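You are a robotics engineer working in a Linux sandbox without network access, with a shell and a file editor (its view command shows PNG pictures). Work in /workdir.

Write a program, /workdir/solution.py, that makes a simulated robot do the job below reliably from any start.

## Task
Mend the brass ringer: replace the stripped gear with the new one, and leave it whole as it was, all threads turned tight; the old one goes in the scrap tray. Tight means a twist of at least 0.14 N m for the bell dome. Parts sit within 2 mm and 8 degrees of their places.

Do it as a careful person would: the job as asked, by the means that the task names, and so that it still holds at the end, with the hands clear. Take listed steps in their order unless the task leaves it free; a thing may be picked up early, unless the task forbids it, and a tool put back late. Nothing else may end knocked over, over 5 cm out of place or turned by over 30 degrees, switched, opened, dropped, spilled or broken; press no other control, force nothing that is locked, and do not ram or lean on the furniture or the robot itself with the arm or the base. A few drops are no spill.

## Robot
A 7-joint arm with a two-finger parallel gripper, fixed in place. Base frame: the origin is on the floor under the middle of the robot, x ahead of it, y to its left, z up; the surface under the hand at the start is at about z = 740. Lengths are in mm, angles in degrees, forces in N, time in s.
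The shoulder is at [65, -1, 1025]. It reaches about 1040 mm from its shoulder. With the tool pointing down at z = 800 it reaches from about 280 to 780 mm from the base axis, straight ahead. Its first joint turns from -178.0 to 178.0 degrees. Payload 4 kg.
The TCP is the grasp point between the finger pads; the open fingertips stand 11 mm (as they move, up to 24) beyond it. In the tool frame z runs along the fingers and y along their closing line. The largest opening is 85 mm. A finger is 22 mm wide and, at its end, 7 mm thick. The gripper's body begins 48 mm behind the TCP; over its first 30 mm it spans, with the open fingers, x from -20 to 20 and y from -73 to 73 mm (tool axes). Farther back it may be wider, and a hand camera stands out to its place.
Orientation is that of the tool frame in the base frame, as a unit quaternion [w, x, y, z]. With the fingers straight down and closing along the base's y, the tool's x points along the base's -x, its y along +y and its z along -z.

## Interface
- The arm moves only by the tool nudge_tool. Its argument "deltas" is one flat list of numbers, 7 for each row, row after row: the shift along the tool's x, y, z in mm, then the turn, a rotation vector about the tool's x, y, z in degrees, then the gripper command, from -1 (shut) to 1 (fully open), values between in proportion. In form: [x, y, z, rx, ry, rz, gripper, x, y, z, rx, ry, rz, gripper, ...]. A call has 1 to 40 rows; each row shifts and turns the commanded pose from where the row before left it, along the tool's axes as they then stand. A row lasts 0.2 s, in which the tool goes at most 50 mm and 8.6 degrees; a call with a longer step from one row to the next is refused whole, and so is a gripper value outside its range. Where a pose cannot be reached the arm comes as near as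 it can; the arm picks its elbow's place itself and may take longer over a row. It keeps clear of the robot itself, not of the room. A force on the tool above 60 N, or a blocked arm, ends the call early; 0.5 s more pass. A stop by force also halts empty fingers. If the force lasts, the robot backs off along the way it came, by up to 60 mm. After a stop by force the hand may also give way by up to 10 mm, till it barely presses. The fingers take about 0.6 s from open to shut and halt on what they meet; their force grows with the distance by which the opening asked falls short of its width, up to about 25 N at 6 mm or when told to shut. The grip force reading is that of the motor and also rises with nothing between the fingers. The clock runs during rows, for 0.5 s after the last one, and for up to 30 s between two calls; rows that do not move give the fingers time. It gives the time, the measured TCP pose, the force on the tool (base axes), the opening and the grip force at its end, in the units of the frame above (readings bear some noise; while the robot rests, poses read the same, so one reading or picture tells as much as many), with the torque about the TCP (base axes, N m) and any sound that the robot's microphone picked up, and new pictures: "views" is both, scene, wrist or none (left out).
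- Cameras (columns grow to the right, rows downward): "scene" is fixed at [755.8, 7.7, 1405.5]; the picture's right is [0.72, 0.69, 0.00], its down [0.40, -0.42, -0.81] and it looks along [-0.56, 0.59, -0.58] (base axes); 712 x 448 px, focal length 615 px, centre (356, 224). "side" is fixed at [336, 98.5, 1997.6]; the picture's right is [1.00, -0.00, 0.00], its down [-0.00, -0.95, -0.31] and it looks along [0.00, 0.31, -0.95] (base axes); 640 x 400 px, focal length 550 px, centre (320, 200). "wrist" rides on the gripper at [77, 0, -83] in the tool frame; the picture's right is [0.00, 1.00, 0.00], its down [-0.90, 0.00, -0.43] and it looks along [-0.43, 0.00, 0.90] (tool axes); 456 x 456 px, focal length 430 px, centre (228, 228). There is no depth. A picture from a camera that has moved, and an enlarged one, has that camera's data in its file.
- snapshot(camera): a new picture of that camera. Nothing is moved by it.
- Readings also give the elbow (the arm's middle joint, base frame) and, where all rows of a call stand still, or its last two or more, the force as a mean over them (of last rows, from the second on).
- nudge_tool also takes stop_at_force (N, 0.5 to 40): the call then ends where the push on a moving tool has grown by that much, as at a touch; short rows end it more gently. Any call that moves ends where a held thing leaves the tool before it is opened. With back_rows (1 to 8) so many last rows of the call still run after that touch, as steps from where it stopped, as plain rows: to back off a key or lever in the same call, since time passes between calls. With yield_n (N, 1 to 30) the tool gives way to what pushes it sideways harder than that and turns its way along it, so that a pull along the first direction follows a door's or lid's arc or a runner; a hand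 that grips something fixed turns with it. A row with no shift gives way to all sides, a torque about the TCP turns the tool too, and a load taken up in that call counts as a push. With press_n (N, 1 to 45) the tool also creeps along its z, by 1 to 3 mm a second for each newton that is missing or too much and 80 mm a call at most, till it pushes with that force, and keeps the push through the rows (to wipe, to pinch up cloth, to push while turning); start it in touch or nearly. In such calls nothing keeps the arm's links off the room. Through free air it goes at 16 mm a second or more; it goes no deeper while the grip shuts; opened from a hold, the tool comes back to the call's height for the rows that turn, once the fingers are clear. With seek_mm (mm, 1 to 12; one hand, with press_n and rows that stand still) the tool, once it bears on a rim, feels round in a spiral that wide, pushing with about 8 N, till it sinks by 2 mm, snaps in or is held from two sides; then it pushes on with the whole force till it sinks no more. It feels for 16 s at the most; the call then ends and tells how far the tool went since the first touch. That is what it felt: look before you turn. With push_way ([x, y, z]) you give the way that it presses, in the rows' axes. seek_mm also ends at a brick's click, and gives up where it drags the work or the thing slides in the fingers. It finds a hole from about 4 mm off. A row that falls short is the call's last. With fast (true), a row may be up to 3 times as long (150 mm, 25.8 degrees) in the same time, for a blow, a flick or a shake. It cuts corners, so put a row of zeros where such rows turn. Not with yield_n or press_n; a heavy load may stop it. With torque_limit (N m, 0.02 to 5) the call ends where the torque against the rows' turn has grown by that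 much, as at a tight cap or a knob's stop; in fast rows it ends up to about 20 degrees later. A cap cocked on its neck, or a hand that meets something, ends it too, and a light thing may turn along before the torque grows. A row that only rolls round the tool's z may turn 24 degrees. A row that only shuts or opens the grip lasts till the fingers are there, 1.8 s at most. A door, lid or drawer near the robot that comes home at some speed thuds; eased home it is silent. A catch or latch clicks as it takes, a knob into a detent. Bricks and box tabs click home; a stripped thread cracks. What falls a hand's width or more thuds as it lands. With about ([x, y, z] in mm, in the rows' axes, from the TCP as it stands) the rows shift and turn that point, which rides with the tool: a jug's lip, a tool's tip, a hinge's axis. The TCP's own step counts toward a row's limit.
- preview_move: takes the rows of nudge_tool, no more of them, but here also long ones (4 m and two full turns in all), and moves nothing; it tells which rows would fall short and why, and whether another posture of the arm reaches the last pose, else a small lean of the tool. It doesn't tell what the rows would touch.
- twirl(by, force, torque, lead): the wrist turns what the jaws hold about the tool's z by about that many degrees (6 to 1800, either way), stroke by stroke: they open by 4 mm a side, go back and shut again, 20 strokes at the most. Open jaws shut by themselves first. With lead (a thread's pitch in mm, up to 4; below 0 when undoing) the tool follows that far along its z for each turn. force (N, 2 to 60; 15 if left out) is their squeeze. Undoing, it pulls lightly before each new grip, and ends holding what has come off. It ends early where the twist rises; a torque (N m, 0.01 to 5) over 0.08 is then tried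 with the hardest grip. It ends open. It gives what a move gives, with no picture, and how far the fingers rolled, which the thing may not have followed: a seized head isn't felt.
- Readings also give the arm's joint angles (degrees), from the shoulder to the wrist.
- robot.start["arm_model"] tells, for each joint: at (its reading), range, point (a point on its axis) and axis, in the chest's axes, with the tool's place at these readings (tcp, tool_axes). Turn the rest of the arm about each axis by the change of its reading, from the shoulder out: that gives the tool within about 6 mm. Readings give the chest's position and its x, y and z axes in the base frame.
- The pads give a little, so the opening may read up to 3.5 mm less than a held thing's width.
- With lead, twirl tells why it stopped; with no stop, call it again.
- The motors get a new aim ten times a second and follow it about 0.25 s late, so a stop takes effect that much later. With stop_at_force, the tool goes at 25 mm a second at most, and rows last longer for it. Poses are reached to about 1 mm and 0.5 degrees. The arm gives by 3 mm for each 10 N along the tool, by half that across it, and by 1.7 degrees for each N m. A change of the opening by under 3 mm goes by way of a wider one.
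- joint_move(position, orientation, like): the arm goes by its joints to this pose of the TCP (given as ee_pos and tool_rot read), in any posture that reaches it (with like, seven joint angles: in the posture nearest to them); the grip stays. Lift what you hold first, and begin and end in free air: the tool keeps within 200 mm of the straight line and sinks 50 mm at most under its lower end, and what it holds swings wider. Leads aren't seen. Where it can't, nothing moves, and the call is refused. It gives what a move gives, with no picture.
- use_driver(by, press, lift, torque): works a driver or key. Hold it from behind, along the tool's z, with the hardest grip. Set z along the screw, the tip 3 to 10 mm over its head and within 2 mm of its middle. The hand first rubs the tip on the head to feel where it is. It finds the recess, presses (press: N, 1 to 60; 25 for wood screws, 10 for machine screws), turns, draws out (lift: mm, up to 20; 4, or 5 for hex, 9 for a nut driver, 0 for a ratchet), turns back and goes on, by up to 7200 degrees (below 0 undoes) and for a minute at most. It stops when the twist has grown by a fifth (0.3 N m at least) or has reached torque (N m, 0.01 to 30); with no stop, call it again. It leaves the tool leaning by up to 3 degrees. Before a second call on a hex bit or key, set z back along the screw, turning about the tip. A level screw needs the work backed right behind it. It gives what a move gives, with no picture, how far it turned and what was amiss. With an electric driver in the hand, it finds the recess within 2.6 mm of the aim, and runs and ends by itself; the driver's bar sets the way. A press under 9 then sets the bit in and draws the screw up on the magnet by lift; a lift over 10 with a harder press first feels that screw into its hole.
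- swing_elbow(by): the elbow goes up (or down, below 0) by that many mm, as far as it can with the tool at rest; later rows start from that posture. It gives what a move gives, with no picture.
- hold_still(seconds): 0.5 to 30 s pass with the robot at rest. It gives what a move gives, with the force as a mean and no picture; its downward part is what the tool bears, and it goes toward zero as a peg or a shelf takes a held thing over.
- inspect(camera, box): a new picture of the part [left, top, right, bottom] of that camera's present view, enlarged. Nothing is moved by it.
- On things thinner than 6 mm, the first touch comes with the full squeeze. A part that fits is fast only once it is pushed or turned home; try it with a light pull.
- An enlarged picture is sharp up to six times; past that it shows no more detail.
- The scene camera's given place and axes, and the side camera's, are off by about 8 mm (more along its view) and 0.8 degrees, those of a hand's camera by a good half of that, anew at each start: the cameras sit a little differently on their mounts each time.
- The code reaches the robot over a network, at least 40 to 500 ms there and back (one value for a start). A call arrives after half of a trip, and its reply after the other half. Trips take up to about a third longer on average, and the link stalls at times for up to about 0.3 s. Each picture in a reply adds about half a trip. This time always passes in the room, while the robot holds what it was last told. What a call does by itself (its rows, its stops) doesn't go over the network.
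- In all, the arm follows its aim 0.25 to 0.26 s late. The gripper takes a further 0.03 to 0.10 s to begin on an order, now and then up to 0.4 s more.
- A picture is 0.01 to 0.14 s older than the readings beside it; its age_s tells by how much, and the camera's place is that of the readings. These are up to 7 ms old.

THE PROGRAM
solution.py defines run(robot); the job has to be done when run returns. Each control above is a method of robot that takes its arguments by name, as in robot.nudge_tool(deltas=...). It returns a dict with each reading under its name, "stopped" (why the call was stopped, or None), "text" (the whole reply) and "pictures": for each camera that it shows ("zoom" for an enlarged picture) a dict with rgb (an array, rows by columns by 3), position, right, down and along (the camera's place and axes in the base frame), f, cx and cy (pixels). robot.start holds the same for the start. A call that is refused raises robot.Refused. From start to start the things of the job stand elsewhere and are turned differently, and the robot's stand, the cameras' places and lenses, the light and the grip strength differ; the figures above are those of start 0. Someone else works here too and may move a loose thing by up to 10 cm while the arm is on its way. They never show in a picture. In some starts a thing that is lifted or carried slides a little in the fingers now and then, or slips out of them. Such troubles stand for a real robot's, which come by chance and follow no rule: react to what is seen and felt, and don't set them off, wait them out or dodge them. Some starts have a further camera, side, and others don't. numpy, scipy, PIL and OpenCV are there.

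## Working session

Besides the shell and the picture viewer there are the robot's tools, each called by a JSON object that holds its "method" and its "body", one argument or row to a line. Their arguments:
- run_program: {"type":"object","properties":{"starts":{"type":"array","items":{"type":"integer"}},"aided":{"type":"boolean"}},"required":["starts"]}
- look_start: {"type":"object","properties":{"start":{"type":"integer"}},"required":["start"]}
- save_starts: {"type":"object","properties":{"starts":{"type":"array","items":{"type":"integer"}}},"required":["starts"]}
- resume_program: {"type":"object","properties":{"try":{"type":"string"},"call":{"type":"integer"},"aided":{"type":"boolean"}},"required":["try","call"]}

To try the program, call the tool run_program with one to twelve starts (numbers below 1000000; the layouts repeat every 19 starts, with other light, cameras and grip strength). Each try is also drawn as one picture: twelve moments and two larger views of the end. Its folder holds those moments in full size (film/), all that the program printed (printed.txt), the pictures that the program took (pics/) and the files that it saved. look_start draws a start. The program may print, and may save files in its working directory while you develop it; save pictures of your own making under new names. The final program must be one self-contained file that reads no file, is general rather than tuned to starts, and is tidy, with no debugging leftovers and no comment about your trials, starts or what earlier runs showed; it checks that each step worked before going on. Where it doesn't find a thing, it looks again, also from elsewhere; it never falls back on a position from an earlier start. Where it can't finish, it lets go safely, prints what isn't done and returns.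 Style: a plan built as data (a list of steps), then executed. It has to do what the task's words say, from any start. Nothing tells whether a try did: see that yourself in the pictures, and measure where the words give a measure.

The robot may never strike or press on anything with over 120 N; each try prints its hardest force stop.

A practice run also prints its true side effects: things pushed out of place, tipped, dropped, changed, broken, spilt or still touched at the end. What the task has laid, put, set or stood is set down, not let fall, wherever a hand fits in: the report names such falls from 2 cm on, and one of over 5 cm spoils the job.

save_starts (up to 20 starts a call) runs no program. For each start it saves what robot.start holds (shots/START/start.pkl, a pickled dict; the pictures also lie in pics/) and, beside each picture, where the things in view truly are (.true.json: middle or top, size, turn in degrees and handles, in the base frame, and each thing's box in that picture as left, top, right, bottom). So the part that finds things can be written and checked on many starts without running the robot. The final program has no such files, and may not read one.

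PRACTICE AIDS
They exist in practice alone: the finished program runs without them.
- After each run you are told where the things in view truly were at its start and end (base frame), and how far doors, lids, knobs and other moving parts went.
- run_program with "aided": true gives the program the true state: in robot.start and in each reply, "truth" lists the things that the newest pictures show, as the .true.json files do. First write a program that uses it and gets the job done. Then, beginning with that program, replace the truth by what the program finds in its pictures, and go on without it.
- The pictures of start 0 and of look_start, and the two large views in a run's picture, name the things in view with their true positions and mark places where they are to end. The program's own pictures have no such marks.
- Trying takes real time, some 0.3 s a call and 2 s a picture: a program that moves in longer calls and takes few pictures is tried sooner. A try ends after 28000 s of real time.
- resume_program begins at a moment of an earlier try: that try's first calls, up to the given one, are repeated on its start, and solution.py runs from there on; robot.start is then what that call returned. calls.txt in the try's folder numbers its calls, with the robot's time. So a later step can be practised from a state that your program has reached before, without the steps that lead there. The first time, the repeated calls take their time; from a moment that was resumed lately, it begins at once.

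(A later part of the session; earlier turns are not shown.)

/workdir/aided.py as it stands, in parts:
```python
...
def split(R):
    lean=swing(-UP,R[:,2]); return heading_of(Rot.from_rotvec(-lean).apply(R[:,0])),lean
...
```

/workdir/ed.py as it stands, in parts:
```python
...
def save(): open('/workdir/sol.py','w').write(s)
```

```bash
cd /workdir && sed -n 520,1060p sol.py
```

```text
    turns = (turn(leans @ frame.T)[:, None] @ thing.spins(guess, spin, 6)).reshape(-1, 3, 3)
    rough = likeliest(thing.edges, views, guess, shifts @ frame.T, turns, thing.grain, 4)
    return max((polish(thing, views, pose, spread, frame) for pose in rough), key=lambda pose: pose.match)


def lying_fits(part, view, floor, within, tilt):
    """The likeliest few poses of a part that lies at about this tilt near a point of the floor."""
    def search(pose, half, turns, grain):
        shifts = level_grid(0 * UP, half, 1.7 * grain).reshape(-1, 3)
        return likeliest(part.edges, [view], pose, shifts, turns, grain)[0]

    def closer(pose, half):
        leans = turn(lattice([-5, 0, 5], [-5, 0, 5], [0]) @ pose.rot.T)
        turns = (leans[:, None] @ part.spins(pose, 7, 7)).reshape(-1, 3, 3)
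        return polish(part, [view], search(pose, half, turns, grain / 2), LOOSE)

    if tilt % 180 == 0:
        return [fit(part, [view], part.resting(turn([tilt, 0, 0]), floor), (within, within, 0), LOOSE)]
    grain = 0.3 + part.radius / 25
    headings = np.linspace(0, 360, 2 + int(22 * np.sin(np.radians(tilt))), endpoint=False)
    poses = [part.resting(turn(tilt * toward(heading)), floor) for heading in headings]
    poses = [search(pose, within, part.spins(pose, 80, 20), grain) for pose in poses]
    poses = [closer(pose, 4.5) for pose in sorted(poses, key=lambda pose: -pose.match)[:3]]
    return poses + [closer(max(poses, key=lambda pose: pose.match), 1.5)]


def fit_lying(part, views, guess, within, tilts):
    """The pose of a part that lies near a guess at about one of these tilts: found in one view, tried in all."""
    def ranked(poses, seen_in):
        def merit(pose):
            edge_count = sum(len(part.edges(pose.local(view.eye.pos), True)) for view in seen_in)
            return (pose.match - 0.15) * np.sqrt(edge_count)

        return sorted(poses, key=merit, reverse=True)

    floor, found = part.middle(guess) * FLAT + part.lowest(guess) * UP, []
    for view in views:
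        poses = ranked([pose for tilt in tilts for pose in lying_fits(part, view, floor, within, tilt)], [view])
        if len(views) == 1:
            return poses[0]
        for pose in poses[:5]:
            depths = np.arange(-15, 15, 0.4)[:, None] * unit(pose.pos - view.eye.pos)
            found += [polish(part, views, rough, LOOSE)
                      for rough in likeliest(part.edges, views, pose, depths, LEVEL[None], 0.6 * part.grain, 2)]
    return ranked(found, views)[0]


def prominence(layer):
    """By how much each patch of a layer stands above most of a ring round it, and above any line through it."""
    soft = blur(layer, 1.5)
    ring = [np.roll(soft, np.round(13 * toward(h)[:2]).astype(int), (0, 1)) for h in np.arange(0.0, 360, 22.5)]
    return blur(layer, 3.2) - np.maximum(np.sort(ring, 0)[-4], np.minimum(ring[:8], ring[8:]).max(0))


def blobs(thing, views, centre, half):
    """(Place, score) pairs for patches on centre's level that have the thing's size and colour, best first."""
    grid, scores = level_grid(centre, half, thing.radius / 8), []
    for view in views:
        colours = view.colours(grid)
        layers = [colours @ np.float32(cue) for cue in thing.cues]
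        score = np.max([prominence(layer) for layer in layers], 0) * view.shows(grid)
        if thing is DOME:       # polished brass is shaded all over, and a printed dome is flat
            shading = cv2.morphologyEx(colours[..., 1], cv2.MORPH_GRADIENT, np.ones((3, 3)))
            score *= blur(layers[0], 3.2) > np.median(layers[0]) + 0.2
            score *= np.minimum(percentile_filter(shading, 20, 9) / 0.08, 1) ** 2
        scores.append(score)
    score = np.sort(scores, 0)[-2:].min(0)
    peaks = (score > 0.05) & (score == cv2.dilate(score, np.ones((15, 15))))
    return sorted(zip(grid[peaks], score[peaks]), key=lambda blob: -blob[1])


def redness(view, points):
    colours = view.colours(points[None])[0]
    return float(np.median(colours[:, 0] - colours[:, 2]))


def table_texture(view, grid):
    """The fine pattern that a view shows on a level grid, and where that is faint enough to be bare table."""
    shade = view.colours(grid).mean(-1)
    pattern = blur(shade, 1) - blur(shade, 3.5)
    return pattern, view.shows(grid) & (abs(pattern) < 0.075)


def texture_matches(views, centre, reach):
    """For each two views, the pixels at which they show the same patches of the table."""
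    step, half = 0.8, 16
    grid, slack = level_grid(centre, 190, step), int(reach / step) + 1
    patterns, plain = zip(*(table_texture(view, grid) for view in views))
    usable = [cv2.erode(mask.astype(np.uint8), np.ones((2 * half + 5,) * 2)) for mask in plain]
    places = range(half + slack, len(grid) - half - slack, 20)
    for i, j in itertools.combinations(range(len(views)), 2):
        pairs = []
        for row, col in itertools.product(places, places):
            if not (usable[i][row, col] and usable[j][row, col]):
                continue
            patch, field = (np.clip(patterns[k][row - r:row + r + 1, col - r:col + r + 1], -0.075, 0.075)
                            for k, r in ((i, half), (j, half + slack)))
            score = cv2.matchTemplate(field, patch, cv2.TM_CCOEFF_NORMED)
            _, best, _, (u, v) = cv2.minMaxLoc(score)
            if best > 0.55 and 0 < u < 2 * slack and 0 < v < 2 * slack:
                du, dv = ((a - c) / (2 * (a - 2 * b + c) - 1e-9)
                          for a, b, c in (score[v, u - 1:u + 2], score[v - 1:v + 2, u]))
                pairs.append([grid[row, col], grid[row, col] + step * np.array([u - slack + du, v - slack + dv, 0])])
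        if pairs:
            first, second = np.swapaxes(pairs, 0, 1)
            yield views[i], views[i].project(first), views[j], views[j].project(second)


def calibrate(views, centre):
    """How the wrist camera sits on its mount, and the table's height: what makes the views agree on the table."""
    def disagreement(guess):
        for view in views:
            view.remount(guess)
        z = centre[2] + guess[6]
        gaps = [(a.on_level(at_a, z) - b.on_level(at_b, z))[:, :2].ravel() for a, at_a, b, at_b in matches]
        return np.concatenate(gaps + [guess / [30, 30, 30, 5, 5, 5, 100]])

    guess = np.zeros(7)
    for reach, loss in ((28, "soft_l1"), (6, "cauchy"), (3, "cauchy")):
        matches = list(texture_matches(views, centre + UP * guess[6], reach))
        guess = least_squares(disagreement, guess, loss=loss, f_scale=0.3).x
        gaps = abs(disagreement(guess))
    if len(gaps) < 200 or np.median(gaps) > 0.5:
        raise Setback("the views do not agree on the table")
    errors = []
    for view in views:      # the table tells the camera's depth on the hand only roughly, and the fingers tell it well
        tool = view.given * CAMERA.inverse()
        pads = refine(pad_edges, [view], tool, (0.01, 1, 5, 0.01, 0.01, 0.01), (2, 1.5, 1, 0.7, 0.6), tool.rot)
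        errors.append(tool.local(pads.pos)[2])
    guess[:3] -= np.median(errors) * CAMERA.rot[2]
    for view in views:
        view.remount(guess)
    return guess[:6], centre[2] + guess[6] + np.median(errors)


def bare_table(views, grid):
    """Where on a grid at the table's level two views show the same faint pattern, so that nothing stands there."""
    layers = []
    for view in views:
        pattern, plain = table_texture(view, grid)
        layers.append((pattern, blur(pattern ** 2, 5) + 1e-9, cv2.erode(plain.astype(np.uint8), np.ones((9, 9))) > 0))
    bare = np.zeros(grid.shape[:2], bool)
    for (a, power_a, plain_a), (b, power_b, plain_b) in itertools.combinations(layers, 2):
        bare |= plain_a & plain_b & (blur(a * b, 5) > 0.6 * np.sqrt(power_a * power_b))
    kernel = np.ones((13, 13), np.uint8)
    return cv2.morphologyEx(cv2.morphologyEx(bare.astype(np.uint8), cv2.MORPH_OPEN, kernel), cv2.MORPH_CLOSE, kernel)


# ---------------------------------------------------------------- the robot

class Arm:
    """Moves the tool to poses in the base frame, and takes pictures with its camera."""

    def __init__(self, robot):
        self.robot = robot
        self.opening = 85.0
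        self.held = None
        self.lost = {}                  # where parts have left the fingers
        self.offset = np.zeros(3)       # from the tool's readings to the frame of the camera's
        self.note(robot.start)
        model = robot.start["arm_model"]
        base, shoulder, _, elbow, _, wrist, _ = np.add(robot.start["chest position"], model["point"])
        self.base = base * FLAT
        self.shoulder = self.base + UP * shoulder[2]
        self.upper_arm, self.forearm = length(elbow - shoulder), length(wrist - elbow)
        self.hand_length = length(np.subtract(model["tcp"], model["point"][5]))
        self.mount = np.zeros(6)
        self.lens = View(robot.start["pictures"]["wrist"])

    def note(self, reply):
        w, x, y, z = reply["tool_rot"]
        self.tool = Pose(self.offset + reply["ee_pos"], Rotation.from_quat([x, y, z, w]).as_matrix())
        self.aim = self.tool        # the commanded pose, as well as it is known
        self.gap = reply["finger_gap"]
        self.wrist_roll = reply["joint angles"][6]
        self.reply = reply
        if self.held and self.gap < self.opening + 1.2:
            part, self.held = self.held, None
            self.lost[part] = self.tool.pos
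            raise Setback(f"the {part.name} has left the fingers")
        return reply.get("stopped")

    def nudge(self, rows, **options):
        """Run rows of shifts and turns in the tool's axes. Returns why they stopped early, if they did."""
        for first in range(0, len(rows), 40):
            deltas = [float(value) for row in rows[first:first + 40] for value in (*row, self.opening / 42.5 - 1)]
            stopped = self.note(self.robot.nudge_tool(deltas=deltas, **options))
            if stopped and self.held:       # if the part is slipping out, the fingers need a moment to tell
                self.note(self.robot.hold_still(seconds=0.5))
            if stopped:
                return stopped
        return None

    def follow(self, poses, **options):
        """Move through poses, one to a row."""
        steps = [a.inverse() * b for a, b in zip([self.aim] + poses, poses)]
        stopped = self.nudge([[*step.pos, *turn_vector(step.rot)] for step in steps], **options)
        if not stopped and "yield_n" not in options:
            error = poses[-1].inverse() * self.tool
            trust = 0.2 if length(error.pos) < 4 else 1.0
            self.aim = poses[-1] * Pose(trust * error.pos, turn(trust * turn_vector(error.rot)))
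        return stopped

    def azimuth(self, point):
        return heading_of(point - self.base)

    def roll(self, point, heading):
        """About how far the last joint is turned when the hand has this heading at a point."""
        return wrap(heading - self.azimuth(point))

    def easy_heading(self, point, heading):
        """The heading nearest to this one that the wrist can take at a point."""
        return self.azimuth(point) + np.clip(self.roll(point, heading), -ROLL_RANGE, ROLL_RANGE)

    def posture(self, tool):
        """With the elbow up: how far the wrist is from the shoulder, how far it bends, and its last joint's turn."""
        line = tool.pos - self.hand_length * tool.axis - self.shoulder
        span = length(line)
        cosine = (self.forearm ** 2 + span ** 2 - self.upper_arm ** 2) / (2 * self.forearm * span)
        dip = np.arccos(np.clip(cosine, -1, 1))
        forearm = (np.cos(dip) * unit(line) + np.sin(dip) * unit(np.cross(np.cross(UP, line), line))) @ tool.rot
        return span, length(swing(UP, forearm)), heading_of(forearm)

    def overreach(self, tool):
        """By how much a pose of the tool is too far off for the arm."""
        return max(self.posture(tool)[0] + 25 - self.upper_arm - self.forearm, 0)

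    def strain(self, tool):
        """How near a pose of the tool takes the arm to its limits, the mast or a straight wrist. Zero if it is easy."""
        span, bend, roll = self.posture(tool)
        azimuth = self.azimuth(tool.back(self.hand_length).pos)
        excess = 280 - span, 15 - bend, bend - 108, abs(roll) - 158, azimuth - MAST
        return self.overreach(tool) + 2 * np.maximum(excess, 0).sum()

    def nearest(self, pos, rot):
        """The position nearest to this one, on its level, that the tool can take."""
        drawn_in = pos - np.arange(0, 400, 4)[:, None] * toward(self.azimuth(pos))
        return next((point for point in drawn_in if not self.overreach(Pose(point, rot))), pos)

    def leg(self, here, there, step):
        """Poses on an arc round the base, with the hand rolling the way round that its last joint allows."""
        def polar(pose, joint):
            lean = swing(-UP, pose.axis)
            roll = joint + wrap(self.roll(pose.pos, heading_of(turn(-lean) @ pose.rot[:, 0])) - joint)
            return np.array([self.azimuth(pose.pos), length((pose.pos - self.base) * FLAT), pose.pos[2], roll, *lean])

        start = polar(here, self.wrist_roll if here is self.aim else self.posture(here)[2])
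        change = polar(there, self.posture(there)[2]) - start
        if abs(wrap(change[3])) < 20:
            change[3] = wrap(change[3])
        distance = length([np.radians(change[0]) * (start[1] + max(change[1], 0)), *change[1:3]])
        count = int(np.ceil(max(distance / step, (abs(change[0] + change[3]) + length(change[4:])) / 8, 1)))
        return [Pose(self.base + radius * toward(azimuth) + UP * z, turn(lean) @ hand_down(azimuth + roll))
                for azimuth, radius, z, roll, *lean in np.linspace(start, start + change, count + 1)[1:]]

    def route(self, *stops):
        """The poses of a way through (pose, length of a row) pairs."""
        poses = [self.aim]
        for pose, step in stops:
            poses += self.leg(poses[-1], pose, step)
        return poses[1:]

    def go(self, pos, rot=None, step=40.0, **options):
        return self.follow(self.route((Pose(pos, self.aim.rot if rot is None else rot), step)), **options)

    def arrive(self, poses, **options):
        """A move that has to get to its end."""
        stopped = self.follow(poses, **options)
        if stopped or length(poses[-1].pos - self.tool.pos) > 10:
            raise Setback(f"the hand did not get to {np.round(poses[-1].pos)} ({stopped or 'out of reach'})")

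    def lift_elbow(self):
        """Bring the elbow back up if it has wandered off to a side."""
        if abs(np.cross(UP, toward(self.azimuth(self.tool.pos))) @ (self.reply["elbow"] - self.shoulder)) > 90:
            self.note(self.robot.swing_elbow(by=200))

    def leave_mast(self):
        """Shift the tool toward the front, without turning it, by the first way that the arm can go."""
        for sink, angle in itertools.product((0, 6), (105, 90, 120, 75, 135, 60, 150)):
            if self.azimuth(self.tool.pos) < MAST - 15:
                return
            shift = 30 * toward(self.azimuth(self.tool.pos) - angle) - sink * UP
            self.nudge([[*shift @ self.tool.rot, 0, 0, 0]] * 4)

    def untangle(self, height):
        """Go by the joints to an easy posture, with the tool drawn in and this high over the floor."""
        self.leave_mast()
        azimuth = self.azimuth(self.tool.pos)
        x, y, z, w = Rotation.from_matrix(hand_down(azimuth)).as_quat().tolist()
        position = (self.base + 350 * toward(azimuth) + UP * height).tolist()
        joints = [azimuth, 15, 0, 85, 0, 80, 0]
        self.note(self.robot.joint_move(position=position, orientation=[w, x, y, z], like=joints))

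    def settle(self, pos, tolerance):
        """Take out the small error that a move leaves."""
        for _ in range(4):
            error = pos - self.tool.pos
            if length(error) < tolerance:
                return
            self.go(self.aim.pos + 0.5 * error)

    def fingers(self, opening):
        aim, self.opening = self.aim, min(opening, 85)
        self.nudge([[0] * 6] * 2)
        self.aim = aim

    def look(self):
        return View(self.robot.snapshot(camera="wrist")["pictures"]["wrist"], self.mount)

    def zoom(self, point, radius):
        """An enlarged picture of the space round a point."""
        lens = self.lens
        lens.given = self.tool * CAMERA
        lens.remount(self.mount)
        size = int(np.clip(2 * radius * lens.scale(point), lens.size.min() / 6, lens.size.min()))
        left, top = (int(v) for v in np.clip(lens.project(point) - size / 2, 0, lens.size - size))
        reply = self.robot.inspect(camera="wrist", box=[left, top, left + size, top + size])
        return View(reply["pictures"]["zoom"], self.mount)


# ---------------------------------------------------------------- the job

MAP_HALF = 480
SURVEY_POSES = [(roll, LOOKOUT, 0) for roll in (135, 45, -45, -135)] + [(-90, 170, 20), (90, 170, -20)]


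class Job:
    """What is known of the bench, and the steps of the work."""

    def __init__(self, robot):
        self.robot = robot
        self.arm = Arm(robot)
        self.table = ROUGH_TABLE_Z
        self.ringer = None
        self.undone = 0.0       # how far the dome stands over its tight place on the thread
        self.places = {}        # where each loose thing was last seen or put
        self.dome_is_off = False
        self.grasp = None       # the held part's pose in the tool's frame
        self.failed_grasps = []
        self.failed_spots = []  # where setting a part down did not help to turn it
        self.vain_looks = 0
        self.survey_views = []
        self.map = None         # a grid of points on the table
        self.bare = None        # which of them are known to be clear
        self.table_redness = 0.0

    # ---- getting about

    def above(self, point, height):
        return point * FLAT + UP * (self.table + height)

    def doorstep(self, tool, height):
        """Where the hand begins or ends the straight way along its own axis to a pose, no higher than height."""
        way = np.clip((self.table + height - tool.pos[2]) / max(-tool.axis[2], 0.1), 0, 70)
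        return Pose(self.arm.nearest(tool.back(way).pos, tool.rot), tool.rot)

    def aloft(self, point, rot, height):
        return Pose(self.arm.nearest(self.above(point, height), rot), rot)

    def way_up(self, height):
        """Stops that draw the hand back along its own axis, slowly at first, and take it at least this high."""
        here = self.arm.aim
        if here.pos[2] > self.table + height - 5:
            return []
        door = self.doorstep(here, height)
        stops = [(door, 20), (self.aloft(door.pos, here.rot, height), 30)]
        if here.pos[2] < self.table + TRAVEL - 5:
            stops.insert(0, (self.doorstep(here, here.pos[2] - self.table + 20), 5))
        return stops

    def travel(self, point, rot, height=TRAVEL):
        arm, goal = self.arm, self.aloft(point, rot, height)
        stopped = arm.follow(arm.route(*self.way_up(height), (goal, 40)))
        if stopped or length(goal.pos - arm.tool.pos) > 10 or length(turn_vector(rot @ arm.tool.rot.T)) > 5:
            if not stopped and arm.tool.pos[2] > self.table + TRAVEL - 20:
                arm.untangle(self.table + OVERVIEW)
            raise Setback(f"the hand did not get to {np.round(goal.pos)} ({stopped or 'out of reach'})")
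        if goal.tilt > 179:
            arm.lift_elbow()

    def rise(self, height=TRAVEL):
        if self.way_up(height):
            self.arm.arrive(self.arm.route(*self.way_up(height)))

    def from_base(self, points):
        """How far out points are, and at what azimuths."""
        x, y, _ = np.moveaxis(points - self.arm.base, -1, 0)
        return np.hypot(x, y), np.degrees(np.arctan2(y, x))

    def in_reach(self, points):
        out, azimuth = self.from_base(points)
        return (abs(out - 540) < 290) & (azimuth < MAST + 10)

    def work_heading(self):
        """The heading at which the fingers close across the line from post to pin."""
        yaw = self.ringer.yaw
        return yaw if abs(self.arm.roll(self.ringer.pos, yaw)) < ROLL_RANGE - 10 else yaw + 180

    def headings(self, point):
        """The headings that the hand can take at a point, the handiest first."""
        headings = self.work_heading() + np.array(sorted(range(-165, 181, 15), key=abs))
        return headings[abs(self.arm.roll(point, headings)) < ROLL_RANGE]

    def seat(self, part):
        return self.ringer * Pose(np.array(part.seat, float), LEVEL)

    # ---- the ringer and the table

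    def domes_in(self, view):
        """Where a picture seems to show the dome on the ringer, likeliest first."""
        spots = [spot for spot, _ in blobs(DOME, [view], UP * (self.table + 88), 850) if self.in_reach(spot)][:5]
        poses = [fit(DOME, [view], Pose(spot + 9 * UP, LEVEL), (24, 24, 0), (9, 9, 9, 0.1, 0.1, 0.1)) for spot in spots]
        ranked = sorted(enumerate(poses), key=lambda entry: 0.08 * entry[0] - entry[1].match)
        return [pose for _, pose in ranked if pose.match > SEEN]

    def dome_sightings(self):
        """Guesses at the dome's place: from the fixed cameras, and then from all round the robot."""
        arm = self.arm
        cameras = [name for name in ("scene", "side") if name in self.robot.start["pictures"]]
        for azimuth in [None] + sorted(np.arange(-90.0, 91, 36), key=lambda a: abs(a - arm.azimuth(arm.tool.pos))):
            views = []
            if azimuth is not None:
                self.travel(arm.base + 460 * toward(azimuth), hand_down(azimuth + ROLL_RANGE), OVERVIEW)
                views.append(arm.look())
            views += [View(self.robot.snapshot(camera=name)["pictures"][name]) for name in cameras]
            for view in views:
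                yield from self.domes_in(view)[:1]

    def find_dome(self):
        for guess in self.dome_sightings():
            guess.pos = self.above(guess.pos, DOME_TOP)
            heading = self.arm.azimuth(guess.pos) + 135 * np.sign(self.arm.wrist_roll)
            views = self.two_views(guess.pos, heading, OVERVIEW, partial(self.arm.zoom, guess.pos, 80))
            dome = fit(DOME, views, guess, (36, 36, 14), (9, 9, 9, 0.1, 0.1, 0.1))
            if dome.match > 0.55 and abs(dome.pos[2] - guess.pos[2]) < 25:
                return dome
        raise Stuck("the ringer is nowhere to be seen")

    def survey(self):
        """Look at the ringer from all sides, for the camera's mount, the ringer's place and a map of the table."""
        arm = self.arm
        dome, sense = self.find_dome(), np.sign(arm.wrist_roll)
        views, offsets = [], []
        for roll, height, pitch in SURVEY_POSES:
            self.travel(dome.pos, hand_down(arm.azimuth(dome.pos) + sense * roll, pitch), height)
            views.append(arm.look())
            offsets.append(views[-1].given.pos - arm.tool.place(CAMERA.pos))
        arm.mount, self.table = calibrate(views, self.above(dome.pos, 0))
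        arm.offset = arm.offset + np.mean(offsets, 0)
        arm.note(arm.reply)

        dome = fit(DOME, views, Pose(self.above(dome.pos, DOME_TOP), LEVEL), (16, 16, 0), (9, 9, 5, 0.1, 0.1, 0.1))
        self.table = dome.pos[2] - DOME_TOP
        yaws = turn(np.arange(0.0, 360, 1.5)[:, None] * UP)
        stand, = likeliest(stand_edges, views, Pose(self.above(dome.pos, 0), LEVEL), np.zeros((1, 3)), yaws, 1.0)
        self.ringer = refine(stand_edges, views, stand, (0.02, 0.02, 0.02, 0.01, 0.01, 3), (2, 1.5, 1, 1))
        if dome.match < SEEN:
            raise Setback("the ringer does not look as it should")
        self.places = {DOME: dome, STRIKER: self.seat(STRIKER), OLD_GEAR: self.seat(OLD_GEAR)}

        self.survey_views = views
        self.map = level_grid(self.ringer.pos, MAP_HALF, 1.0)
        self.bare = bare_table(views, self.map)
        self.table_redness = redness(views[0], self.map[(self.bare > 0) & views[0].shows(self.map)][::20])

    def distance_to(self, mask):
        """For each point of the map, how far it is from the nearest one that is marked."""
        return cv2.distanceTransform((mask == 0).astype(np.uint8), cv2.DIST_L2, 5)

    def on_plate(self, points, margin=0):
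        return np.all(abs(self.ringer.local(points))[..., :2] < np.add((45, 38), margin), -1)

    def hidden(self, point, tool):
        """Whether the ringer stands between a point and the camera when the tool is at this pose."""
        sight, solid = unit(tool.place(CAMERA.pos) - point), self.ringer.place(RINGER_SOLID) - point
        return np.any((solid @ sight > 25) & (length(np.cross(solid, sight)) < 11))

    def known_ground(self):
        """The map's points that are bare table or lie under the ringer or a thing that has been seen."""
        known = (self.bare > 0) | self.on_plate(self.map, 16)
        for thing, pose in self.places.items():
            known |= length((self.map - pose.pos) * FLAT) < 1.3 * thing.radius + 10
        return known

    def inward(self, points):
        """How much farther from the table's near edge these points are than the ringer."""
        return self.ringer.local(points)[..., 1] * -np.sign(self.ringer.local(self.arm.base)[1])

    def free_spot(self, part, margin=32, reach=0):
        """A place on the bare table near the ringer, if possible with this margin all round and this far out."""
        room = np.minimum(self.distance_to(self.bare == 0), length(self.map - self.ringer.pos) - 65)
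        for thing, pose in self.places.items():
            if thing is not part:
                room = np.minimum(room, length((self.map - pose.pos) * FLAT) - 1.3 * thing.radius)
        out, azimuth = self.from_base(self.map)
        worth = np.minimum(room, part.radius + margin) - 0.06 * length(self.map - self.ringer.pos)
        worth -= 0.25 * abs(out - np.clip(out, reach, 580)) + 0.08 * np.maximum(-50 - self.inward(self.map), 0)
        worth -= 5 * np.maximum(azimuth - MAST + 5, 0)
        worth -= 25 * sum(length((self.map - spot) * FLAT) < 100 for spot in self.failed_spots)
        best = np.unravel_index(np.where(self.in_reach(self.map), worth, -np.inf).argmax(), room.shape)
        if room[best] < part.radius + 8:
            raise Stuck(f"there is no room on the table for the {part.name}")
        return self.map[best]

    # ---- finding loose things

    def two_views(self, point, heading, height, take_picture):
        rot, views = hand_down(self.arm.easy_heading(point, heading)), []
        for side in (-40, 40):
            self.travel(point + side * rot[:, 1], rot, height)
            views.append(take_picture())
        return views

    def floor_under(self, point):
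        """The point of the table, or of the ringer's cup, that lies under a point."""
        return self.above(point, CUP_FLOOR if length((point - self.ringer.pos) * FLAT) < 25 else 0)

    def on_map(self, layer, points):
        """What a layer of the map holds under these points."""
        col, row, _ = np.moveaxis(np.clip(np.round(points - self.map[0, 0]), 0, 2 * MAP_HALF).astype(int), -1, 0)
        return layer[row, col]

    def spots(self, thing, views):
        """Where these views seem to show a thing, best first. A patch with bare table round it counts for most."""
        off_table, found = self.distance_to(self.known_ground()), []
        others = [(other, pose) for other, pose in self.places.items() if other is not thing and other is not TRAY]
        for spot, score in blobs(thing, views, self.above(self.ringer.pos, 0.8 * thing.height), MAP_HALF - 10):
            taken = any(length(spot - pose.pos) < other.radius + 0.3 * thing.radius for other, pose in others)
            on_table = self.on_map(off_table, spot) < thing.radius + 15 and self.inward(spot) < 150
            if on_table and self.in_reach(spot) and not taken:
                free = self.on_map(self.bare, spot + circle(1.3 * thing.radius + 12, 0, 24)[:, 0]).mean()
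                found.append(Pose(self.above(spot, thing.height), LEVEL, score * (0.3 + free ** 2)))
        if thing.width:
            cup = self.above(self.ringer.pos, CUP_FLOOR + thing.height)
            found += [Pose(spot, LEVEL, 0.3 * score) for spot, score in blobs(thing, views, cup, 50)
                      if length(spot - cup) < 32]
        found = sorted(found, key=lambda pose: -pose.match)[:30]
        return [pose for pose in found if any(v.shows(pose.pos) and self.has_colour(thing, pose, v) for v in views)]

    def has_colour(self, thing, pose, view):
        low, high = thing.tint
```

```bash
cd /workdir && sed -n 1060,1564p sol.py
```

```text
        low, high = thing.tint
        ring = circle(0.6 * thing.radius, -thing.waist / 2, 24)[:, 0]
        return low < redness(view, pose.place(ring)) - self.table_redness < high

    def sweep(self, start):
        """Pairs of views from over the table, each place from two sides, working along it from a point."""
        lines = self.ringer.place(lattice(np.arange(-300, 301, 10), [-30, 30], [0]))
        places = list(lines[self.in_reach(lines) & (self.inward(lines) < 0)])
        if not self.arm.held:
            self.arm.fingers(85)
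        while places:
            place = min(places, key=lambda p: length((p - start) * FLAT))
            places = [p for p in places if length(p - place) > 190]
            for side in (0, 180):
                heading = self.arm.easy_heading(place, self.ringer.yaw + side)
                views = self.two_views(place + 40 * toward(heading), heading, OVERVIEW, self.arm.look)
                self.bare |= bare_table(views, self.map)
                yield views

    def guesses(self, thing):
        """Where to look for a thing, and how widely: where it fell or was, then what shows from farther off."""
        def likeliest_untried(count):
            fresh = (pose for pose in sorted(sighted, key=lambda pose: -pose.match)
                     if all(length(pose.pos - other.pos) > 0.6 * wide for other in tried))
            for pose in itertools.islice(fresh, count):
                tried.append(pose)
                yield pose, wide

        narrow, wide = 7 + 0.2 * thing.radius, 8 + 0.5 * thing.radius
        last, sighted, tried = self.places.get(thing, self.ringer).pos, [], []
        if thing in self.arm.lost:
            last = self.arm.lost.pop(thing)
            yield thing.resting(LEVEL, self.floor_under(last)), 25
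        if thing in self.places:
            yield self.places[thing], narrow if self.places[thing].tilt < 20 else 25
        else:
            yield from ((pose, narrow) for pose in self.spots(thing, self.survey_views)[:2])
        for count, views in enumerate(self.sweep(last)):
            sighted += self.spots(thing, views)
            yield from likeliest_untried(2 if count < 2 else 1)
            if count == 1 and thing.width:
                yield thing.resting(LEVEL, self.floor_under(self.ringer.pos)), 20
        yield from likeliest_untried(6)

    def close_views(self, thing, guess, slack):
        """Enlarged pictures of the space round a guess, each from another side that shows it well."""
        def blindness(heading):
            tool = self.aloft(middle, hand_down(heading), height)
            seen = (tool * CAMERA).local(middle)
            return self.hidden(guess.pos, tool) + max((abs(seen[:2]).max() + 1.3 * thing.radius) / seen[2] - 0.5, 0)

        middle, headings = thing.middle(guess), list(self.headings(thing.middle(guess)))
        tops = np.append(around(self.unknown_ground(), middle, 110)[:, 2] - 40, guess.pos[2] + 70)
        height = max(TRAVEL if thing.width else LOOKOUT - 50, tops.max() - self.table)
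        while headings:
            best = min(headings, key=blindness)
            self.travel(middle, hand_down(best), height)
            yield self.arm.zoom(middle, 1.1 * thing.radius + slack + 5)
            headings = [h for h in headings if abs(wrap(h - best)) > 70]

    def measure(self, thing, guess, slack):
        """The pose of a thing from close by, or None if it is not within this distance of the guess."""
        more_views = self.close_views(thing, guess, slack)
        views = [next(more_views)]
        if thing.width:
            pose = fit_lying(thing, views, guess, slack, (0, 180))
            if pose.match < 0.75:
                views.append(next(more_views))
                pose = fit_lying(thing, views, guess, slack, range(0, 181, 15))
            sight = unit(views[0].eye.pos - pose.pos)
            pose.pos = pose.pos + max(self.table - thing.lowest(pose), 0) / sight[2] * sight
        else:
            pose = fit(thing, views, guess, (slack, slack, 0), (5, 5, 5, 1, 1, 10))
            pose.pos = self.above(pose.pos, thing.height)
        others = [place for other, place in self.places.items() if other is not thing]
        least = SEEN + 0.1 if thing in (DOME, TRAY) else GLIMPSED - 0.1 * self.on_plate(pose.pos, 15)
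        if pose.match < least or any(length(pose.pos - other.pos) < 4 for other in others):
            return None
        every_view = itertools.chain(views, more_views)     # glare may wash the colour out from one side
        return pose if any(self.has_colour(thing, pose, view) for view in every_view) else None

    def locate(self, thing):
        """Look for a thing till it is seen well. Failing that, a faint sighting behind the ringer has to do."""
        sightings, patient = [], self.vain_looks < PATIENCE
        for guess, slack in self.guesses(thing):
            pose = self.measure(thing, guess, slack)
            if pose and GLIMPSED < pose.match < 0.6 and length((pose.pos - guess.pos) * FLAT) > slack / 2:
                sightings.append(pose)      # it may lie partly outside the pictures
                pose = self.measure(thing, pose, 25)
            if pose and (patient or pose.match > GLIMPSED):
                sightings.append(pose)
            if any(pose.match > GLIMPSED for pose in sightings):
                break
            self.vain_looks += 1
            if self.vain_looks >= PATIENCE:
                break
        if not sightings:
            raise Stuck(f"the {thing.name} is nowhere to be seen")
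        self.places[thing] = max(sightings, key=lambda pose: pose.match)
        return self.places[thing]

    # ---- handling parts

    def unknown_ground(self):
        """The top of what may stand on ground that is not known to be clear, except before the table's near edge."""
        known, inward = self.known_ground(), self.inward(self.map)
        depth = self.distance_to(known | (inward < np.percentile(inward[known], 2)))[::12, ::12]
        return (self.map[::12, ::12] + UP * np.minimum(1.7 * depth, 265)[..., None])[depth > 10]

    def obstacles(self, part):
        """Points of everything but a part: the solid ones, and those of unknown ground."""
        solid = [self.ringer.place(RINGER_SOLID)]
        solid += [pose.place(thing.solid) for thing, pose in self.places.items() if thing is not part]
        return np.concatenate(solid), self.unknown_ground()

    def crowding(self, part, near):
        """A function that tells how badly the open hand fits in at a pose near a point, and how it strains the arm."""
        solid, unknown = (around(points, near, 340) for points in self.obstacles(part))
        boxes = hand_boxes(part.width)

        def cost(tool):
            gaps = clearances(boxes, tool.local(solid))
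            close = np.square(np.maximum(4 - gaps, 0)).sum() + 0.1 * np.maximum(12 - gaps, 0).sum()
            doubt = np.interp(clearances(boxes[4:], tool.local(unknown)), (-30, 0, 10), (15, 1, 0)).sum()
            return close + doubt + max(self.arm.strain(tool), self.arm.strain(tool.back(50)))

        return cost

    def grasps(self, part, pose):
        """Poses of the tool for taking a part, each with a cost that is least when it is square to the part's axis."""
        upright = turn(swing(UP, pose.axis)) if pose.tilt > (12 if part is DOME else 4) else LEVEL
        best = pose.yaw if part is STRIKER else self.work_heading()
        tips, body = np.split(front_corners(hand_boxes(part.width)), [16])
        floor = part.lowest(pose)
        if length(pose.pos - self.seat(part).pos) < 4:
            ways = lattice([best, best + 180], [0], [0], [0])
        else:
            first = heading_of(pose.axis) if 20 < pose.tilt < 160 else best
            ways = lattice(first + np.arange(0, 360, 15), np.arange(-180, 180, 10), (0, -5, 5), (0, 2.5))
        for heading, pitch, aside, short in ways:
            rot = upright @ hand_down(heading, pitch)
            (rise, _, drop), lean = rot[2], length(swing(-UP, rot[:, 2]))
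            if lean > 72:
                continue
            depth = part.bite - part.waist + 3 * abs(np.sin(np.radians(pitch))) - short
            tool = Pose(pose.place(-part.waist * UP) + rot @ [aside, 0, depth - fingertip(part.width)], rot)
            sunk = max(floor + 1.2 - tool.place(tips)[:, 2].min(), 0)
            slide = min(sunk / abs(rise), 10 - abs(aside)) if abs(rise) > 0.1 else 0
            back = (sunk - slide * abs(rise)) / -drop
            tool.pos = tool.place([slide * np.sign(rise), 0, -back])
            askew = abs(wrap(heading - best, 180)) / (8 if part is STRIKER and pose.tilt < 20 else 90)
            rolling = abs(wrap(heading_of(rot[:, 0]) - self.work_heading())) / 150
            crooked = 0 if part is OLD_GEAR else abs(pitch) / 6 + max(abs(pitch) - part.tipping - 25, 0)
            weak = 0.3 * abs(aside) + short + 4 * max(2 + back - depth, 0)
            if tool.place(body)[:, 2].min() > self.table + 4:
                yield tool, askew + rolling + crooked + lean / 15 + weak

    def choose_grasp(self, part, pose):
        crowding = self.crowding(part, pose.pos)

        def trouble(tool):
            failed = sum(max(1 - length(turn_vector(tool.rot @ other.rot.T)) / 50, 0)
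                         for other in self.failed_grasps if length(tool.pos - other.pos) < 25)
            blind = self.hidden(pose.pos, tool.back(LAST_LOOK))
            return crowding(tool) + 12 * failed ** 2 + 3 * blind

        return cheapest(self.grasps(part, pose), trouble)

    def choose_setting(self, part, floor):
        """The tool's pose for setting the held part down over a point, as nearly upright as the hand allows."""
        arm, crowding = self.arm, self.crowding(part, floor)
        corners = front_corners(hand_boxes(part.width))
        margins = np.where(corners[:, 2] < 0, 5, 0)
        present, choices = arm.roll(arm.aim.pos, heading_of(arm.aim.rot[:, 0])), []
        for heading, pitch in lattice(self.headings(floor), np.arange(-60, 71, 5)):
            pose = part.resting(hand_down(heading, pitch) @ self.grasp.rot, floor)
            tool = pose * self.grasp.inverse()
            drop = max(floor[2] - min(tool.place(corners)[:, 2] - margins), 0)
            crooked = np.interp(pose.tilt, (0, 20, part.tipping - 14, part.tipping, 180), (0, 5, 12, 55, 40))
            cost = abs(pitch) / 15 + drop / 4 + max(drop - 18, 0) + abs(arm.roll(floor, heading) - present) / 90
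            choices.append((tool.raised(drop), cost + (0 if part is OLD_GEAR else crooked)))

        def trouble(tool):
            pose = tool * self.grasp
            if pose.tilt < 20 or part is not NEW_GEAR:
                return crowding(tool)
            rot = hand_down(heading_of(-pose.axis), min(pose.tilt, 60))       # for the grasp that will follow
            return crowding(tool) + min(crowding(Pose(part.middle(pose) - 20 * rot[:, 2], rot)), 5)

        return cheapest(choices, trouble)

    def approach(self, tool, distance):
        """Come in along the tool's axis till this far short of a pose."""
        arm, door = self.arm, self.doorstep(tool, TRAVEL)
        self.travel(door.pos, tool.rot)
        arm.arrive(arm.route((door, 25)))
        arm.arrive(arm.route((tool.back(distance), 5)), stop_at_force=6)

    def carry(self, tool):
        """Lift the held part and take it to just over a pose of the tool, no higher than the way needs."""
        arm, part = self.arm, self.arm.held
        load = self.grasp.place(part.solid)
        (x0, y0, _), (x1, y1, front) = load.min(0), load.max(0)
        boxes = np.vstack([hand_boxes(part.width), (x0, x1, y0, y1, front)]) + (-8, 8, -8, 8, 0)
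        corners = np.concatenate([load, front_corners(hand_boxes(part.width))])
        obstacles = np.concatenate(self.obstacles(part))

        def clear_height(pose):
            near = around(obstacles, pose.pos, 140 + 200 * length(pose.axis * FLAT))
            z = self.table + TRAY.height + 7 - (corners @ pose.rot[2]).min()
            while z < self.table + TRAVEL and clearances(boxes, (near - pose.pos * FLAT - UP * z) @ pose.rot).min() < 7:
                z += 3
            return z

        lifted = arm.aim.back(part.lift + 3 + 30 * length(arm.aim.axis * FLAT))
        way = [lifted] + arm.leg(lifted, tool, 22)
        heights = np.array([clear_height(pose) for pose in way])
        heights = np.minimum(np.maximum.accumulate(heights), np.maximum.accumulate(heights[::-1])[::-1])
        stops = [(Pose(pose.pos * FLAT + UP * z, pose.rot), 30) for pose, z in zip(way, maximum_filter1d(heights, 3))]
        lift = [(lifted, 5)] if arm.aim.pos[2] < heights[0] else []
        arm.arrive(arm.route(*lift, stops[0], *stops))

    def grip(self, part):
        """Find a part and close the fingers on it."""
        arm = self.arm
        if arm.held is part:
            return
        pose = self.locate(part)
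        tool = self.choose_grasp(part, pose)
        self.failed_grasps.append(tool)     # till it has worked
        arm.fingers(part.width + OPENING)
        self.approach(tool, LAST_LOOK)
        views = [arm.zoom(pose.pos, 1.3 * part.radius + 6)]
        seen = fit(part, views, pose, (2.1, 2.1, 0), (2, 2, 0.5, 0.1, 0.1, 5), spin=6)
        if seen.match < 0.7 * min(pose.match, 0.6):
            if not self.hidden(pose.pos, arm.tool):
                raise Setback(f"the {part.name} is no longer where it was")
            seen = pose
        tool.pos = tool.pos + seen.pos - pose.pos
        if arm.follow(arm.route((tool.back(20), 5), (tool, 3)), stop_at_force=4):
            if length(arm.tool.pos - tool.pos) > 2.5:
                raise Setback(f"the fingers met something on their way to the {part.name}")
        else:
            arm.settle(tool.pos, 1.3)
        self.close_on(part, seen)
        self.failed_grasps = []

    def close_on(self, part, pose):
        arm = self.arm
        arm.fingers(part.width - part.squeeze)
        if not arm.opening + 1.8 < arm.gap < part.width + 3:
            arm.fingers(part.width + OPENING)
            raise Setback(f"the fingers did not close on the {part.name}")
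        arm.held = part
        arm.lost.pop(part, None)
        self.grasp = arm.tool.inverse() * pose
        self.grasp.pos[1] = 0

    def see_held(self):
        """Measure the held part, which may have slid in the fingers, and return its pose."""
        arm, part = self.arm, self.arm.held
        guess = arm.tool * self.grasp
        views = [arm.zoom(guess.pos - UP * part.height / 3, 1.2 * part.radius + 8)]
        lean = 0.1 if part is DOME else 5
        pose = fit(part, views, guess, (2.1, 1.1, 0), (2, 1, 0.5, 0.1, lean, 5), spin=6, frame=arm.tool.rot)
        if pose.match < SEEN + 0.15:
            leans = lattice([0], [0] if part is DOME else np.arange(-24, 25, 12), [0])
            slid = fit(part, views, guess, (5, 1.1, 9), (3, 1, 3, 0.1, lean, 5), leans, 6, arm.tool.rot)
            pose = slid if slid.match > pose.match + 0.1 else pose
        if pose.match > 0.3:
            self.grasp = arm.tool.inverse() * pose
        return arm.tool * self.grasp

    def tool_for(self, top, heading):
        """The tool's pose that holds the part upright with its top at a point."""
        rot = hand_down(heading)
        axis = rot @ self.grasp.axis
        if length(swing(axis, UP)) > 2.5:
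            rot = turn(swing(axis, UP)) @ rot
        return Pose(top - rot @ self.grasp.pos, rot)

    def release(self):
        arm, part = self.arm, self.arm.held
        self.places[part], arm.held = arm.tool * self.grasp, None
        arm.fingers(part.width + OPENING)
        self.rise()

    def put_down(self, floor):
        """Carry the held part to a point, lower it till it is felt to stand, and let go."""
        arm, part = self.arm, self.arm.held
        tool = self.choose_setting(part, floor)
        self.carry(tool)
        arm.follow(arm.route((tool.raised(7), 5), (tool.raised(-6), 1.5)), stop_at_force=3)
        if arm.tool.pos[2] - tool.pos[2] > 8:
            self.bare[length((self.map - floor) * FLAT) < part.radius + 20] = 0
            raise Setback(f"something is in the way of the {part.name}")
        self.release()
        self.places[part].pos[2] += floor[2] - part.lowest(self.places[part])

    # ---- the steps

    def check_supplies(self):
        self.locate(TRAY)
        self.locate(NEW_GEAR)

    def dome_on_thread(self):
        return Pose(self.above(self.ringer.pos, DOME_TOP + self.undone), LEVEL)

    def straddle_dome(self, roll):
        """Bring the open fingers round the dome on the ringer."""
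        arm = self.arm
        pos = self.dome_on_thread().pos + UP * (fingertip(DOME.width) - DOME.bite)
        tool = Pose(pos, hand_down(arm.azimuth(pos) + roll))
        arm.fingers(DOME.width + OPENING + 4)
        if length(arm.tool.pos - pos) > 8:
            self.approach(tool, 0)
        arm.arrive(arm.route((tool, 5)))
        arm.settle(pos, 1.0)

    def unscrew_dome(self):
        """Turn the dome back stroke by stroke, till a light pull brings it away."""
        arm = self.arm
        if self.dome_is_off:
            return
        for _ in range(10):
            self.straddle_dome(-ROLL_RANGE)
            self.close_on(DOME, self.dome_on_thread())
            arm.nudge([[0, 0, -THREAD_PITCH / 36, 0, 0, -10]] * 30, torque_limit=0.8, yield_n=3)
            self.undone = min(self.undone + THREAD_PITCH * 300 / 360, THREAD_DEPTH)
            low = arm.tool.pos[2]
            arm.nudge([[0, 0, -0.7, 0, 0, 0]] * 8, stop_at_force=6)
            if arm.tool.pos[2] - low > 4:
                self.dome_is_off = True
                return
            arm.held = None
        raise Stuck("the dome does not come off")

    def set_aside(self, part):
        self.grip(part)
        self.put_down(self.free_spot(part))

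    def in_tray(self, pose):
        return np.all(abs(self.places[TRAY].local(pose.pos))[:2] < (45, 35))

    def scrap(self, part):
        self.locate(TRAY)
        if len(self.failed_grasps) > 1 and self.in_tray(self.locate(part)):
            print(f"The {part.name} has slipped into the tray where the fingers do not fit, and stays there.")
            return
        self.grip(part)
        self.put_down(self.above(self.places[TRAY].pos, TRAY_FLOOR))
        self.locate(TRAY)
        if not self.in_tray(self.locate(part)):
            raise Setback(f"the {part.name} is not in the tray")

    def inspect_pin(self):
        """Measure the post and the bare pin from close to where the parts will be put on."""
        cup = self.ringer * Pose(UP * CUP_Z, LEVEL)
        self.arm.fingers(85)
        self.approach(Pose(self.above(self.seat(NEW_GEAR).pos, 118), hand_down(self.work_heading())), 0)
        views = [self.arm.zoom(cup.pos + 4 * UP, 32)]
        shifts = lattice(*[np.arange(-1.5, 1.6, 0.25)] * 2, [-0.6, 0, 0.6])
        cup, = likeliest(cup_edges, views, cup, shifts, LEVEL[None], 0.25)
        cup = refine(cup_edges, views, cup, (1, 1, 0.5, 0.01, 0.01, 0.5), (0.5, 0.4, 0.3, 0.3))
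        if cup.match < 0.35:
            raise Setback("the bare pin is not to be seen")
        self.ringer = cup * Pose(-UP * CUP_Z, LEVEL)
        self.table = self.ringer.pos[2]

    def held_squarely(self, part):
        """Whether the part sits in the fingers so that they can put it on the ringer."""
        askew = wrap(heading_of(self.grasp.rot[:, 0]), 180) if part is STRIKER else 0
        bite = fingertip(part.width) - self.grasp.pos[2]
        return (length(swing(-UP, self.grasp.axis)) < 7 and abs(askew) < 25 and abs(self.grasp.pos[0]) < 7.5
                and part.waist - 1 < bite < part.bite + 2.5)

    def grip_squarely(self, part):
        """Take a part, setting it down and taking it anew till it is the right way up in the fingers."""
        for reach in (520, 520, 0, 520, 560):       # far out, the hand can lean more
            self.grip(part)
            if self.held_squarely(part):
                return
            tilt, spot = self.places[part].tilt, self.free_spot(part, 60, reach)
            self.put_down(spot)
            if self.places[part].tilt > tilt - 20:
                self.failed_spots.append(spot)
        raise Setback(f"the {part.name} is not the right way up")

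    def askew(self, part, pose):
        """How far a part is turned from the way it sits on the ringer."""
        return wrap(pose.yaw - self.ringer.yaw, 180) if part is STRIKER else 0.0

    def line_up(self, part, top):
        """Bring the held part, by sight, upright and with its top at a point."""
        arm = self.arm
        for _ in range(3):
            pose = self.see_held()
            if not self.held_squarely(part):
                raise Setback(f"the {part.name} has shifted in the fingers")
            if length((top - pose.pos) * FLAT) < 0.6 and pose.tilt < 3 and abs(self.askew(part, pose)) < 2:
                break
            tool = self.tool_for(top, heading_of(arm.tool.rot[:, 0]) - self.askew(part, pose))
            arm.go(tool.pos, tool.rot, 6)

    def put_on(self, part):
        """Lower a part onto its pin or post, giving way sideways, and try round about if it lands on the tip."""
        arm, seat, heading = self.arm, self.seat(part), self.work_heading()
        self.grip_squarely(part)
        hover = seat.pos + UP * (part.lift + 4)
        self.carry(self.tool_for(hover, heading))
        for miss in [np.zeros(3)] * 2 + [1.2 * toward(heading + h) for h in (0.0, 180, 90, 270)]:
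            self.line_up(part, hover + miss)
            seated = Pose(seat.pos + miss - arm.tool.rot @ self.grasp.pos, arm.aim.rot)
            way = arm.route((seated.raised(part.lift + 4), 5), (seated.raised(-3), 0.7))
            arm.follow(way, stop_at_force=7, yield_n=1.5)
            proud = (arm.tool * self.grasp).pos[2] - seat.pos[2]
            if proud < min(0.6 * part.lift, 3.5):
                return self.release()
            arm.go(arm.tool.pos + UP * (part.lift + 4 - proud), step=2)
        raise Setback(f"the {part.name} does not go on")

    def fit_part(self, part):
        self.put_on(part)
        pose = self.locate(part)
        error = pose.pos - self.seat(part).pos
        if length(error * FLAT) > 2 or not -5 < error[2] < 2.5 or pose.tilt > 7 or abs(self.askew(part, pose)) > 5:
            raise Setback(f"the {part.name} does not sit in its place")

    def holds_twist(self):
        """Whether the dome stands a twist of TIGHT without turning on."""
        arm = self.arm
        arm.fingers(DOME.width - DOME.squeeze)
        for _ in range(30):
            arm.nudge([[0, 0, 0, 0, 0, 0.4]] + [[0] * 6] * 2)
            if arm.reply["ft_torque"][2] > TIGHT:
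                break
        twist = arm.reply["ft_torque"][2]
        arm.fingers(DOME.width + OPENING + 4)
        return twist > TIGHT

    def tighten_dome(self):
        arm = self.arm
        if self.dome_is_off:
            self.fit_part(DOME)
            self.dome_is_off, self.undone = False, THREAD_DEPTH
        for _ in range(8):
            self.straddle_dome(60)
            stopped = arm.note(self.robot.twirl(by=560, force=15, lead=THREAD_PITCH, torque=TIGHT + 0.02))
            self.undone = max(self.undone - abs(arm.reply["fingers rolled"]) / 360 * THREAD_PITCH, 0)
            if stopped:
                self.straddle_dome(0)
                if self.holds_twist():
                    break
        else:
            raise Stuck("the dome does not come tight")
        self.places[DOME] = self.dome_on_thread()
        if self.undone > THREAD_DEPTH / 2 or self.locate(DOME).pos[2] > self.ringer.pos[2] + DOME_TOP + 2:
            self.unscrew_dome()
            raise Setback("the dome has bound before it was down")

    def withdraw(self):
        """Set down what may still be in the fingers, and take the open hand out of the way."""
        if self.arm.held:
            self.put_down(self.free_spot(self.arm.held))
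        self.rise(LOOKOUT)
        self.arm.fingers(85)


PLAN = [
    ("survey the ringer", Job.survey),
    ("find the scrap tray and the new gear", Job.check_supplies),
    ("unscrew the dome", Job.unscrew_dome),
    ("set the dome aside", Job.set_aside, DOME),
    ("set the striker aside", Job.set_aside, STRIKER),
    ("put the stripped gear in the scrap tray", Job.scrap, OLD_GEAR),
    ("inspect the bare pin", Job.inspect_pin),
    ("fit the new gear", Job.fit_part, NEW_GEAR),
    ("fit the striker", Job.fit_part, STRIKER),
    ("put the dome on and screw it tight", Job.tighten_dome),
    ("take the hand away", Job.withdraw),
]


def carry_out(job, words, action, *things):
    """Do one step, trying again after setbacks. Returns whether it is done."""
    for _ in range(TRIES):
        try:
            action(job, *things)
            return True
        except (Setback, job.robot.Refused) as trouble:
            print(f"{words}: {trouble}")
        except Stuck as trouble:
            print(f"{words}: {trouble}")
            break
    return False


def run(robot):
    job = Job(robot)
    for done, step in enumerate(PLAN):
        if not carry_out(job, *step):
            carry_out(job, "let go", Job.withdraw)
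            print("Not done: " + "; ".join(words for words, *_ in PLAN[done:]))
            return
    print("The ringer is mended.")
```

```bash
cd /workdir && ls runs/058_start4011/pics | head -100 | tr '\n' ' '; echo; for s in 4000 4001 4002 4003 4004 4005 4006 4007 4008 4009 4010 4011; do echo -n "$s: "; ls runs/058_start$s/pics/*.png | wc -l; done; cat runs/058_start4011/pics/$(ls runs/058_start4011/pics | grep json | tail -1)
```

```text
000_scene.json 000_scene.png 000_side.json 000_side.png 000_wrist.json 000_wrist.png 001_scene.json 001_scene.png 002_side.json 002_side.png 005_zoom.json 005_zoom.png 007_zoom.json 007_zoom.png 009_wrist.json 009_wrist.png 012_wrist.json 012_wrist.png 014_wrist.json 014_wrist.png 017_wrist.json 017_wrist.png 019_wrist.json 019_wrist.png 022_wrist.json 022_wrist.png 025_zoom.json 025_zoom.png 027_zoom.json 027_zoom.png 030_zoom.json 030_zoom.png 033_zoom.json 033_zoom.png 087_zoom.json 087_zoom.png 092_zoom.json 092_zoom.png 103_zoom.json 103_zoom.png 105_zoom.json 105_zoom.png 111_zoom.json 111_zoom.png 121_zoom.json 121_zoom.png 123_zoom.json 123_zoom.png 129_zoom.json 129_zoom.png 131_zoom.json 131_zoom.png 137_zoom.json 137_zoom.png 148_zoom.json 148_zoom.png 154_zoom.json 154_zoom.png 158_zoom.json 158_zoom.png 160_zoom.json 160_zoom.png 166_zoom.json 166_zoom.png 168_zoom.json 168_zoom.png 173_zoom.json 173_zoom.png 178_zoom.json 178_zoom.png 180_zoom.json 180_zoom.png 182_zoom.json 182_zoom.png 189_zoom.json 189_zoom.png 191_zoom.json 191_zoom.png 196_zoom.json 196_zoom.png 201_zoom.json 201_zoom.png 209_zoom.json 209_zoom.png 214_zoom.json 214_zoom.png 220_zoom.json 220_zoom.png 223_zoom.json 223_zoom.png 227_zoom.json 227_zoom.png 229_zoom.json 229_zoom.png 232_wrist.json 232_wrist.png 234_wrist.json 234_wrist.png 236_zoom.json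 236_zoom.png 
4000: 42
4001: 44
4002: 39
4003: 40
4004: 38
4005: 43
4006: 39
4007: 51
4008: 43
4009: 47
4010: 42
4011: 62
{"position": [357.5, 569.1, 991.0], "right": [-0.0112, -0.9999, 0.0005], "down": [-0.9023, 0.0104, 0.431], "along": [-0.431, 0.0043, -0.9024], "f": 867.3, "cx": 250.2, "cy": 238.1, "age_s": 0.033}
```

```bash
cd /workdir && cat > sheet_end.py <<'EOF'
import glob, sys
from PIL import Image, ImageDraw
runs = sys.argv[2:]
W=128; N=12
sheet = Image.new("RGB",(W*N,W*len(runs)))
for r,run in enumerate(runs):
    pics = sorted(glob.glob(run+"/pics/*_zoom.png"))[-N:]
    for c,p in enumerate(pics):
        im = Image.open(p).convert("RGB").resize((W,W), Image.LANCZOS)
        ImageDraw.Draw(im).text((2,2), run[-4:]+" "+p.split("/")[-1][:3], fill=(255,255,0))
        sheet.paste(im,(c*W,r*W))
sheet.save(sys.argv[1])
EOF
python3 sheet_end.py end_a.png runs/058_start400[0-5] && python3 sheet_end.py end_b.png runs/058_start400[6-9] runs/058_start401[01]
python3 - <<'EOF'
import glob
from PIL import Image, ImageDraw
pics = sorted(glob.glob("/workdir/runs/058_start4011/pics/*.png"))[-24:]
W=220
sheet = Image.new("RGB",(W*6,W*4))
for i,p in enumerate(pics):
    im = Image.open(p).convert("RGB").resize((W,W), Image.LANCZOS)
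    ImageDraw.Draw(im).text((2,2), p.split("/")[-1], fill=(255,255,0))
    sheet.paste(im,((i%6)*W,(i//6)*W))
sheet.save("/workdir/end_4011.png")
EOF
```

```text
(no output)
```

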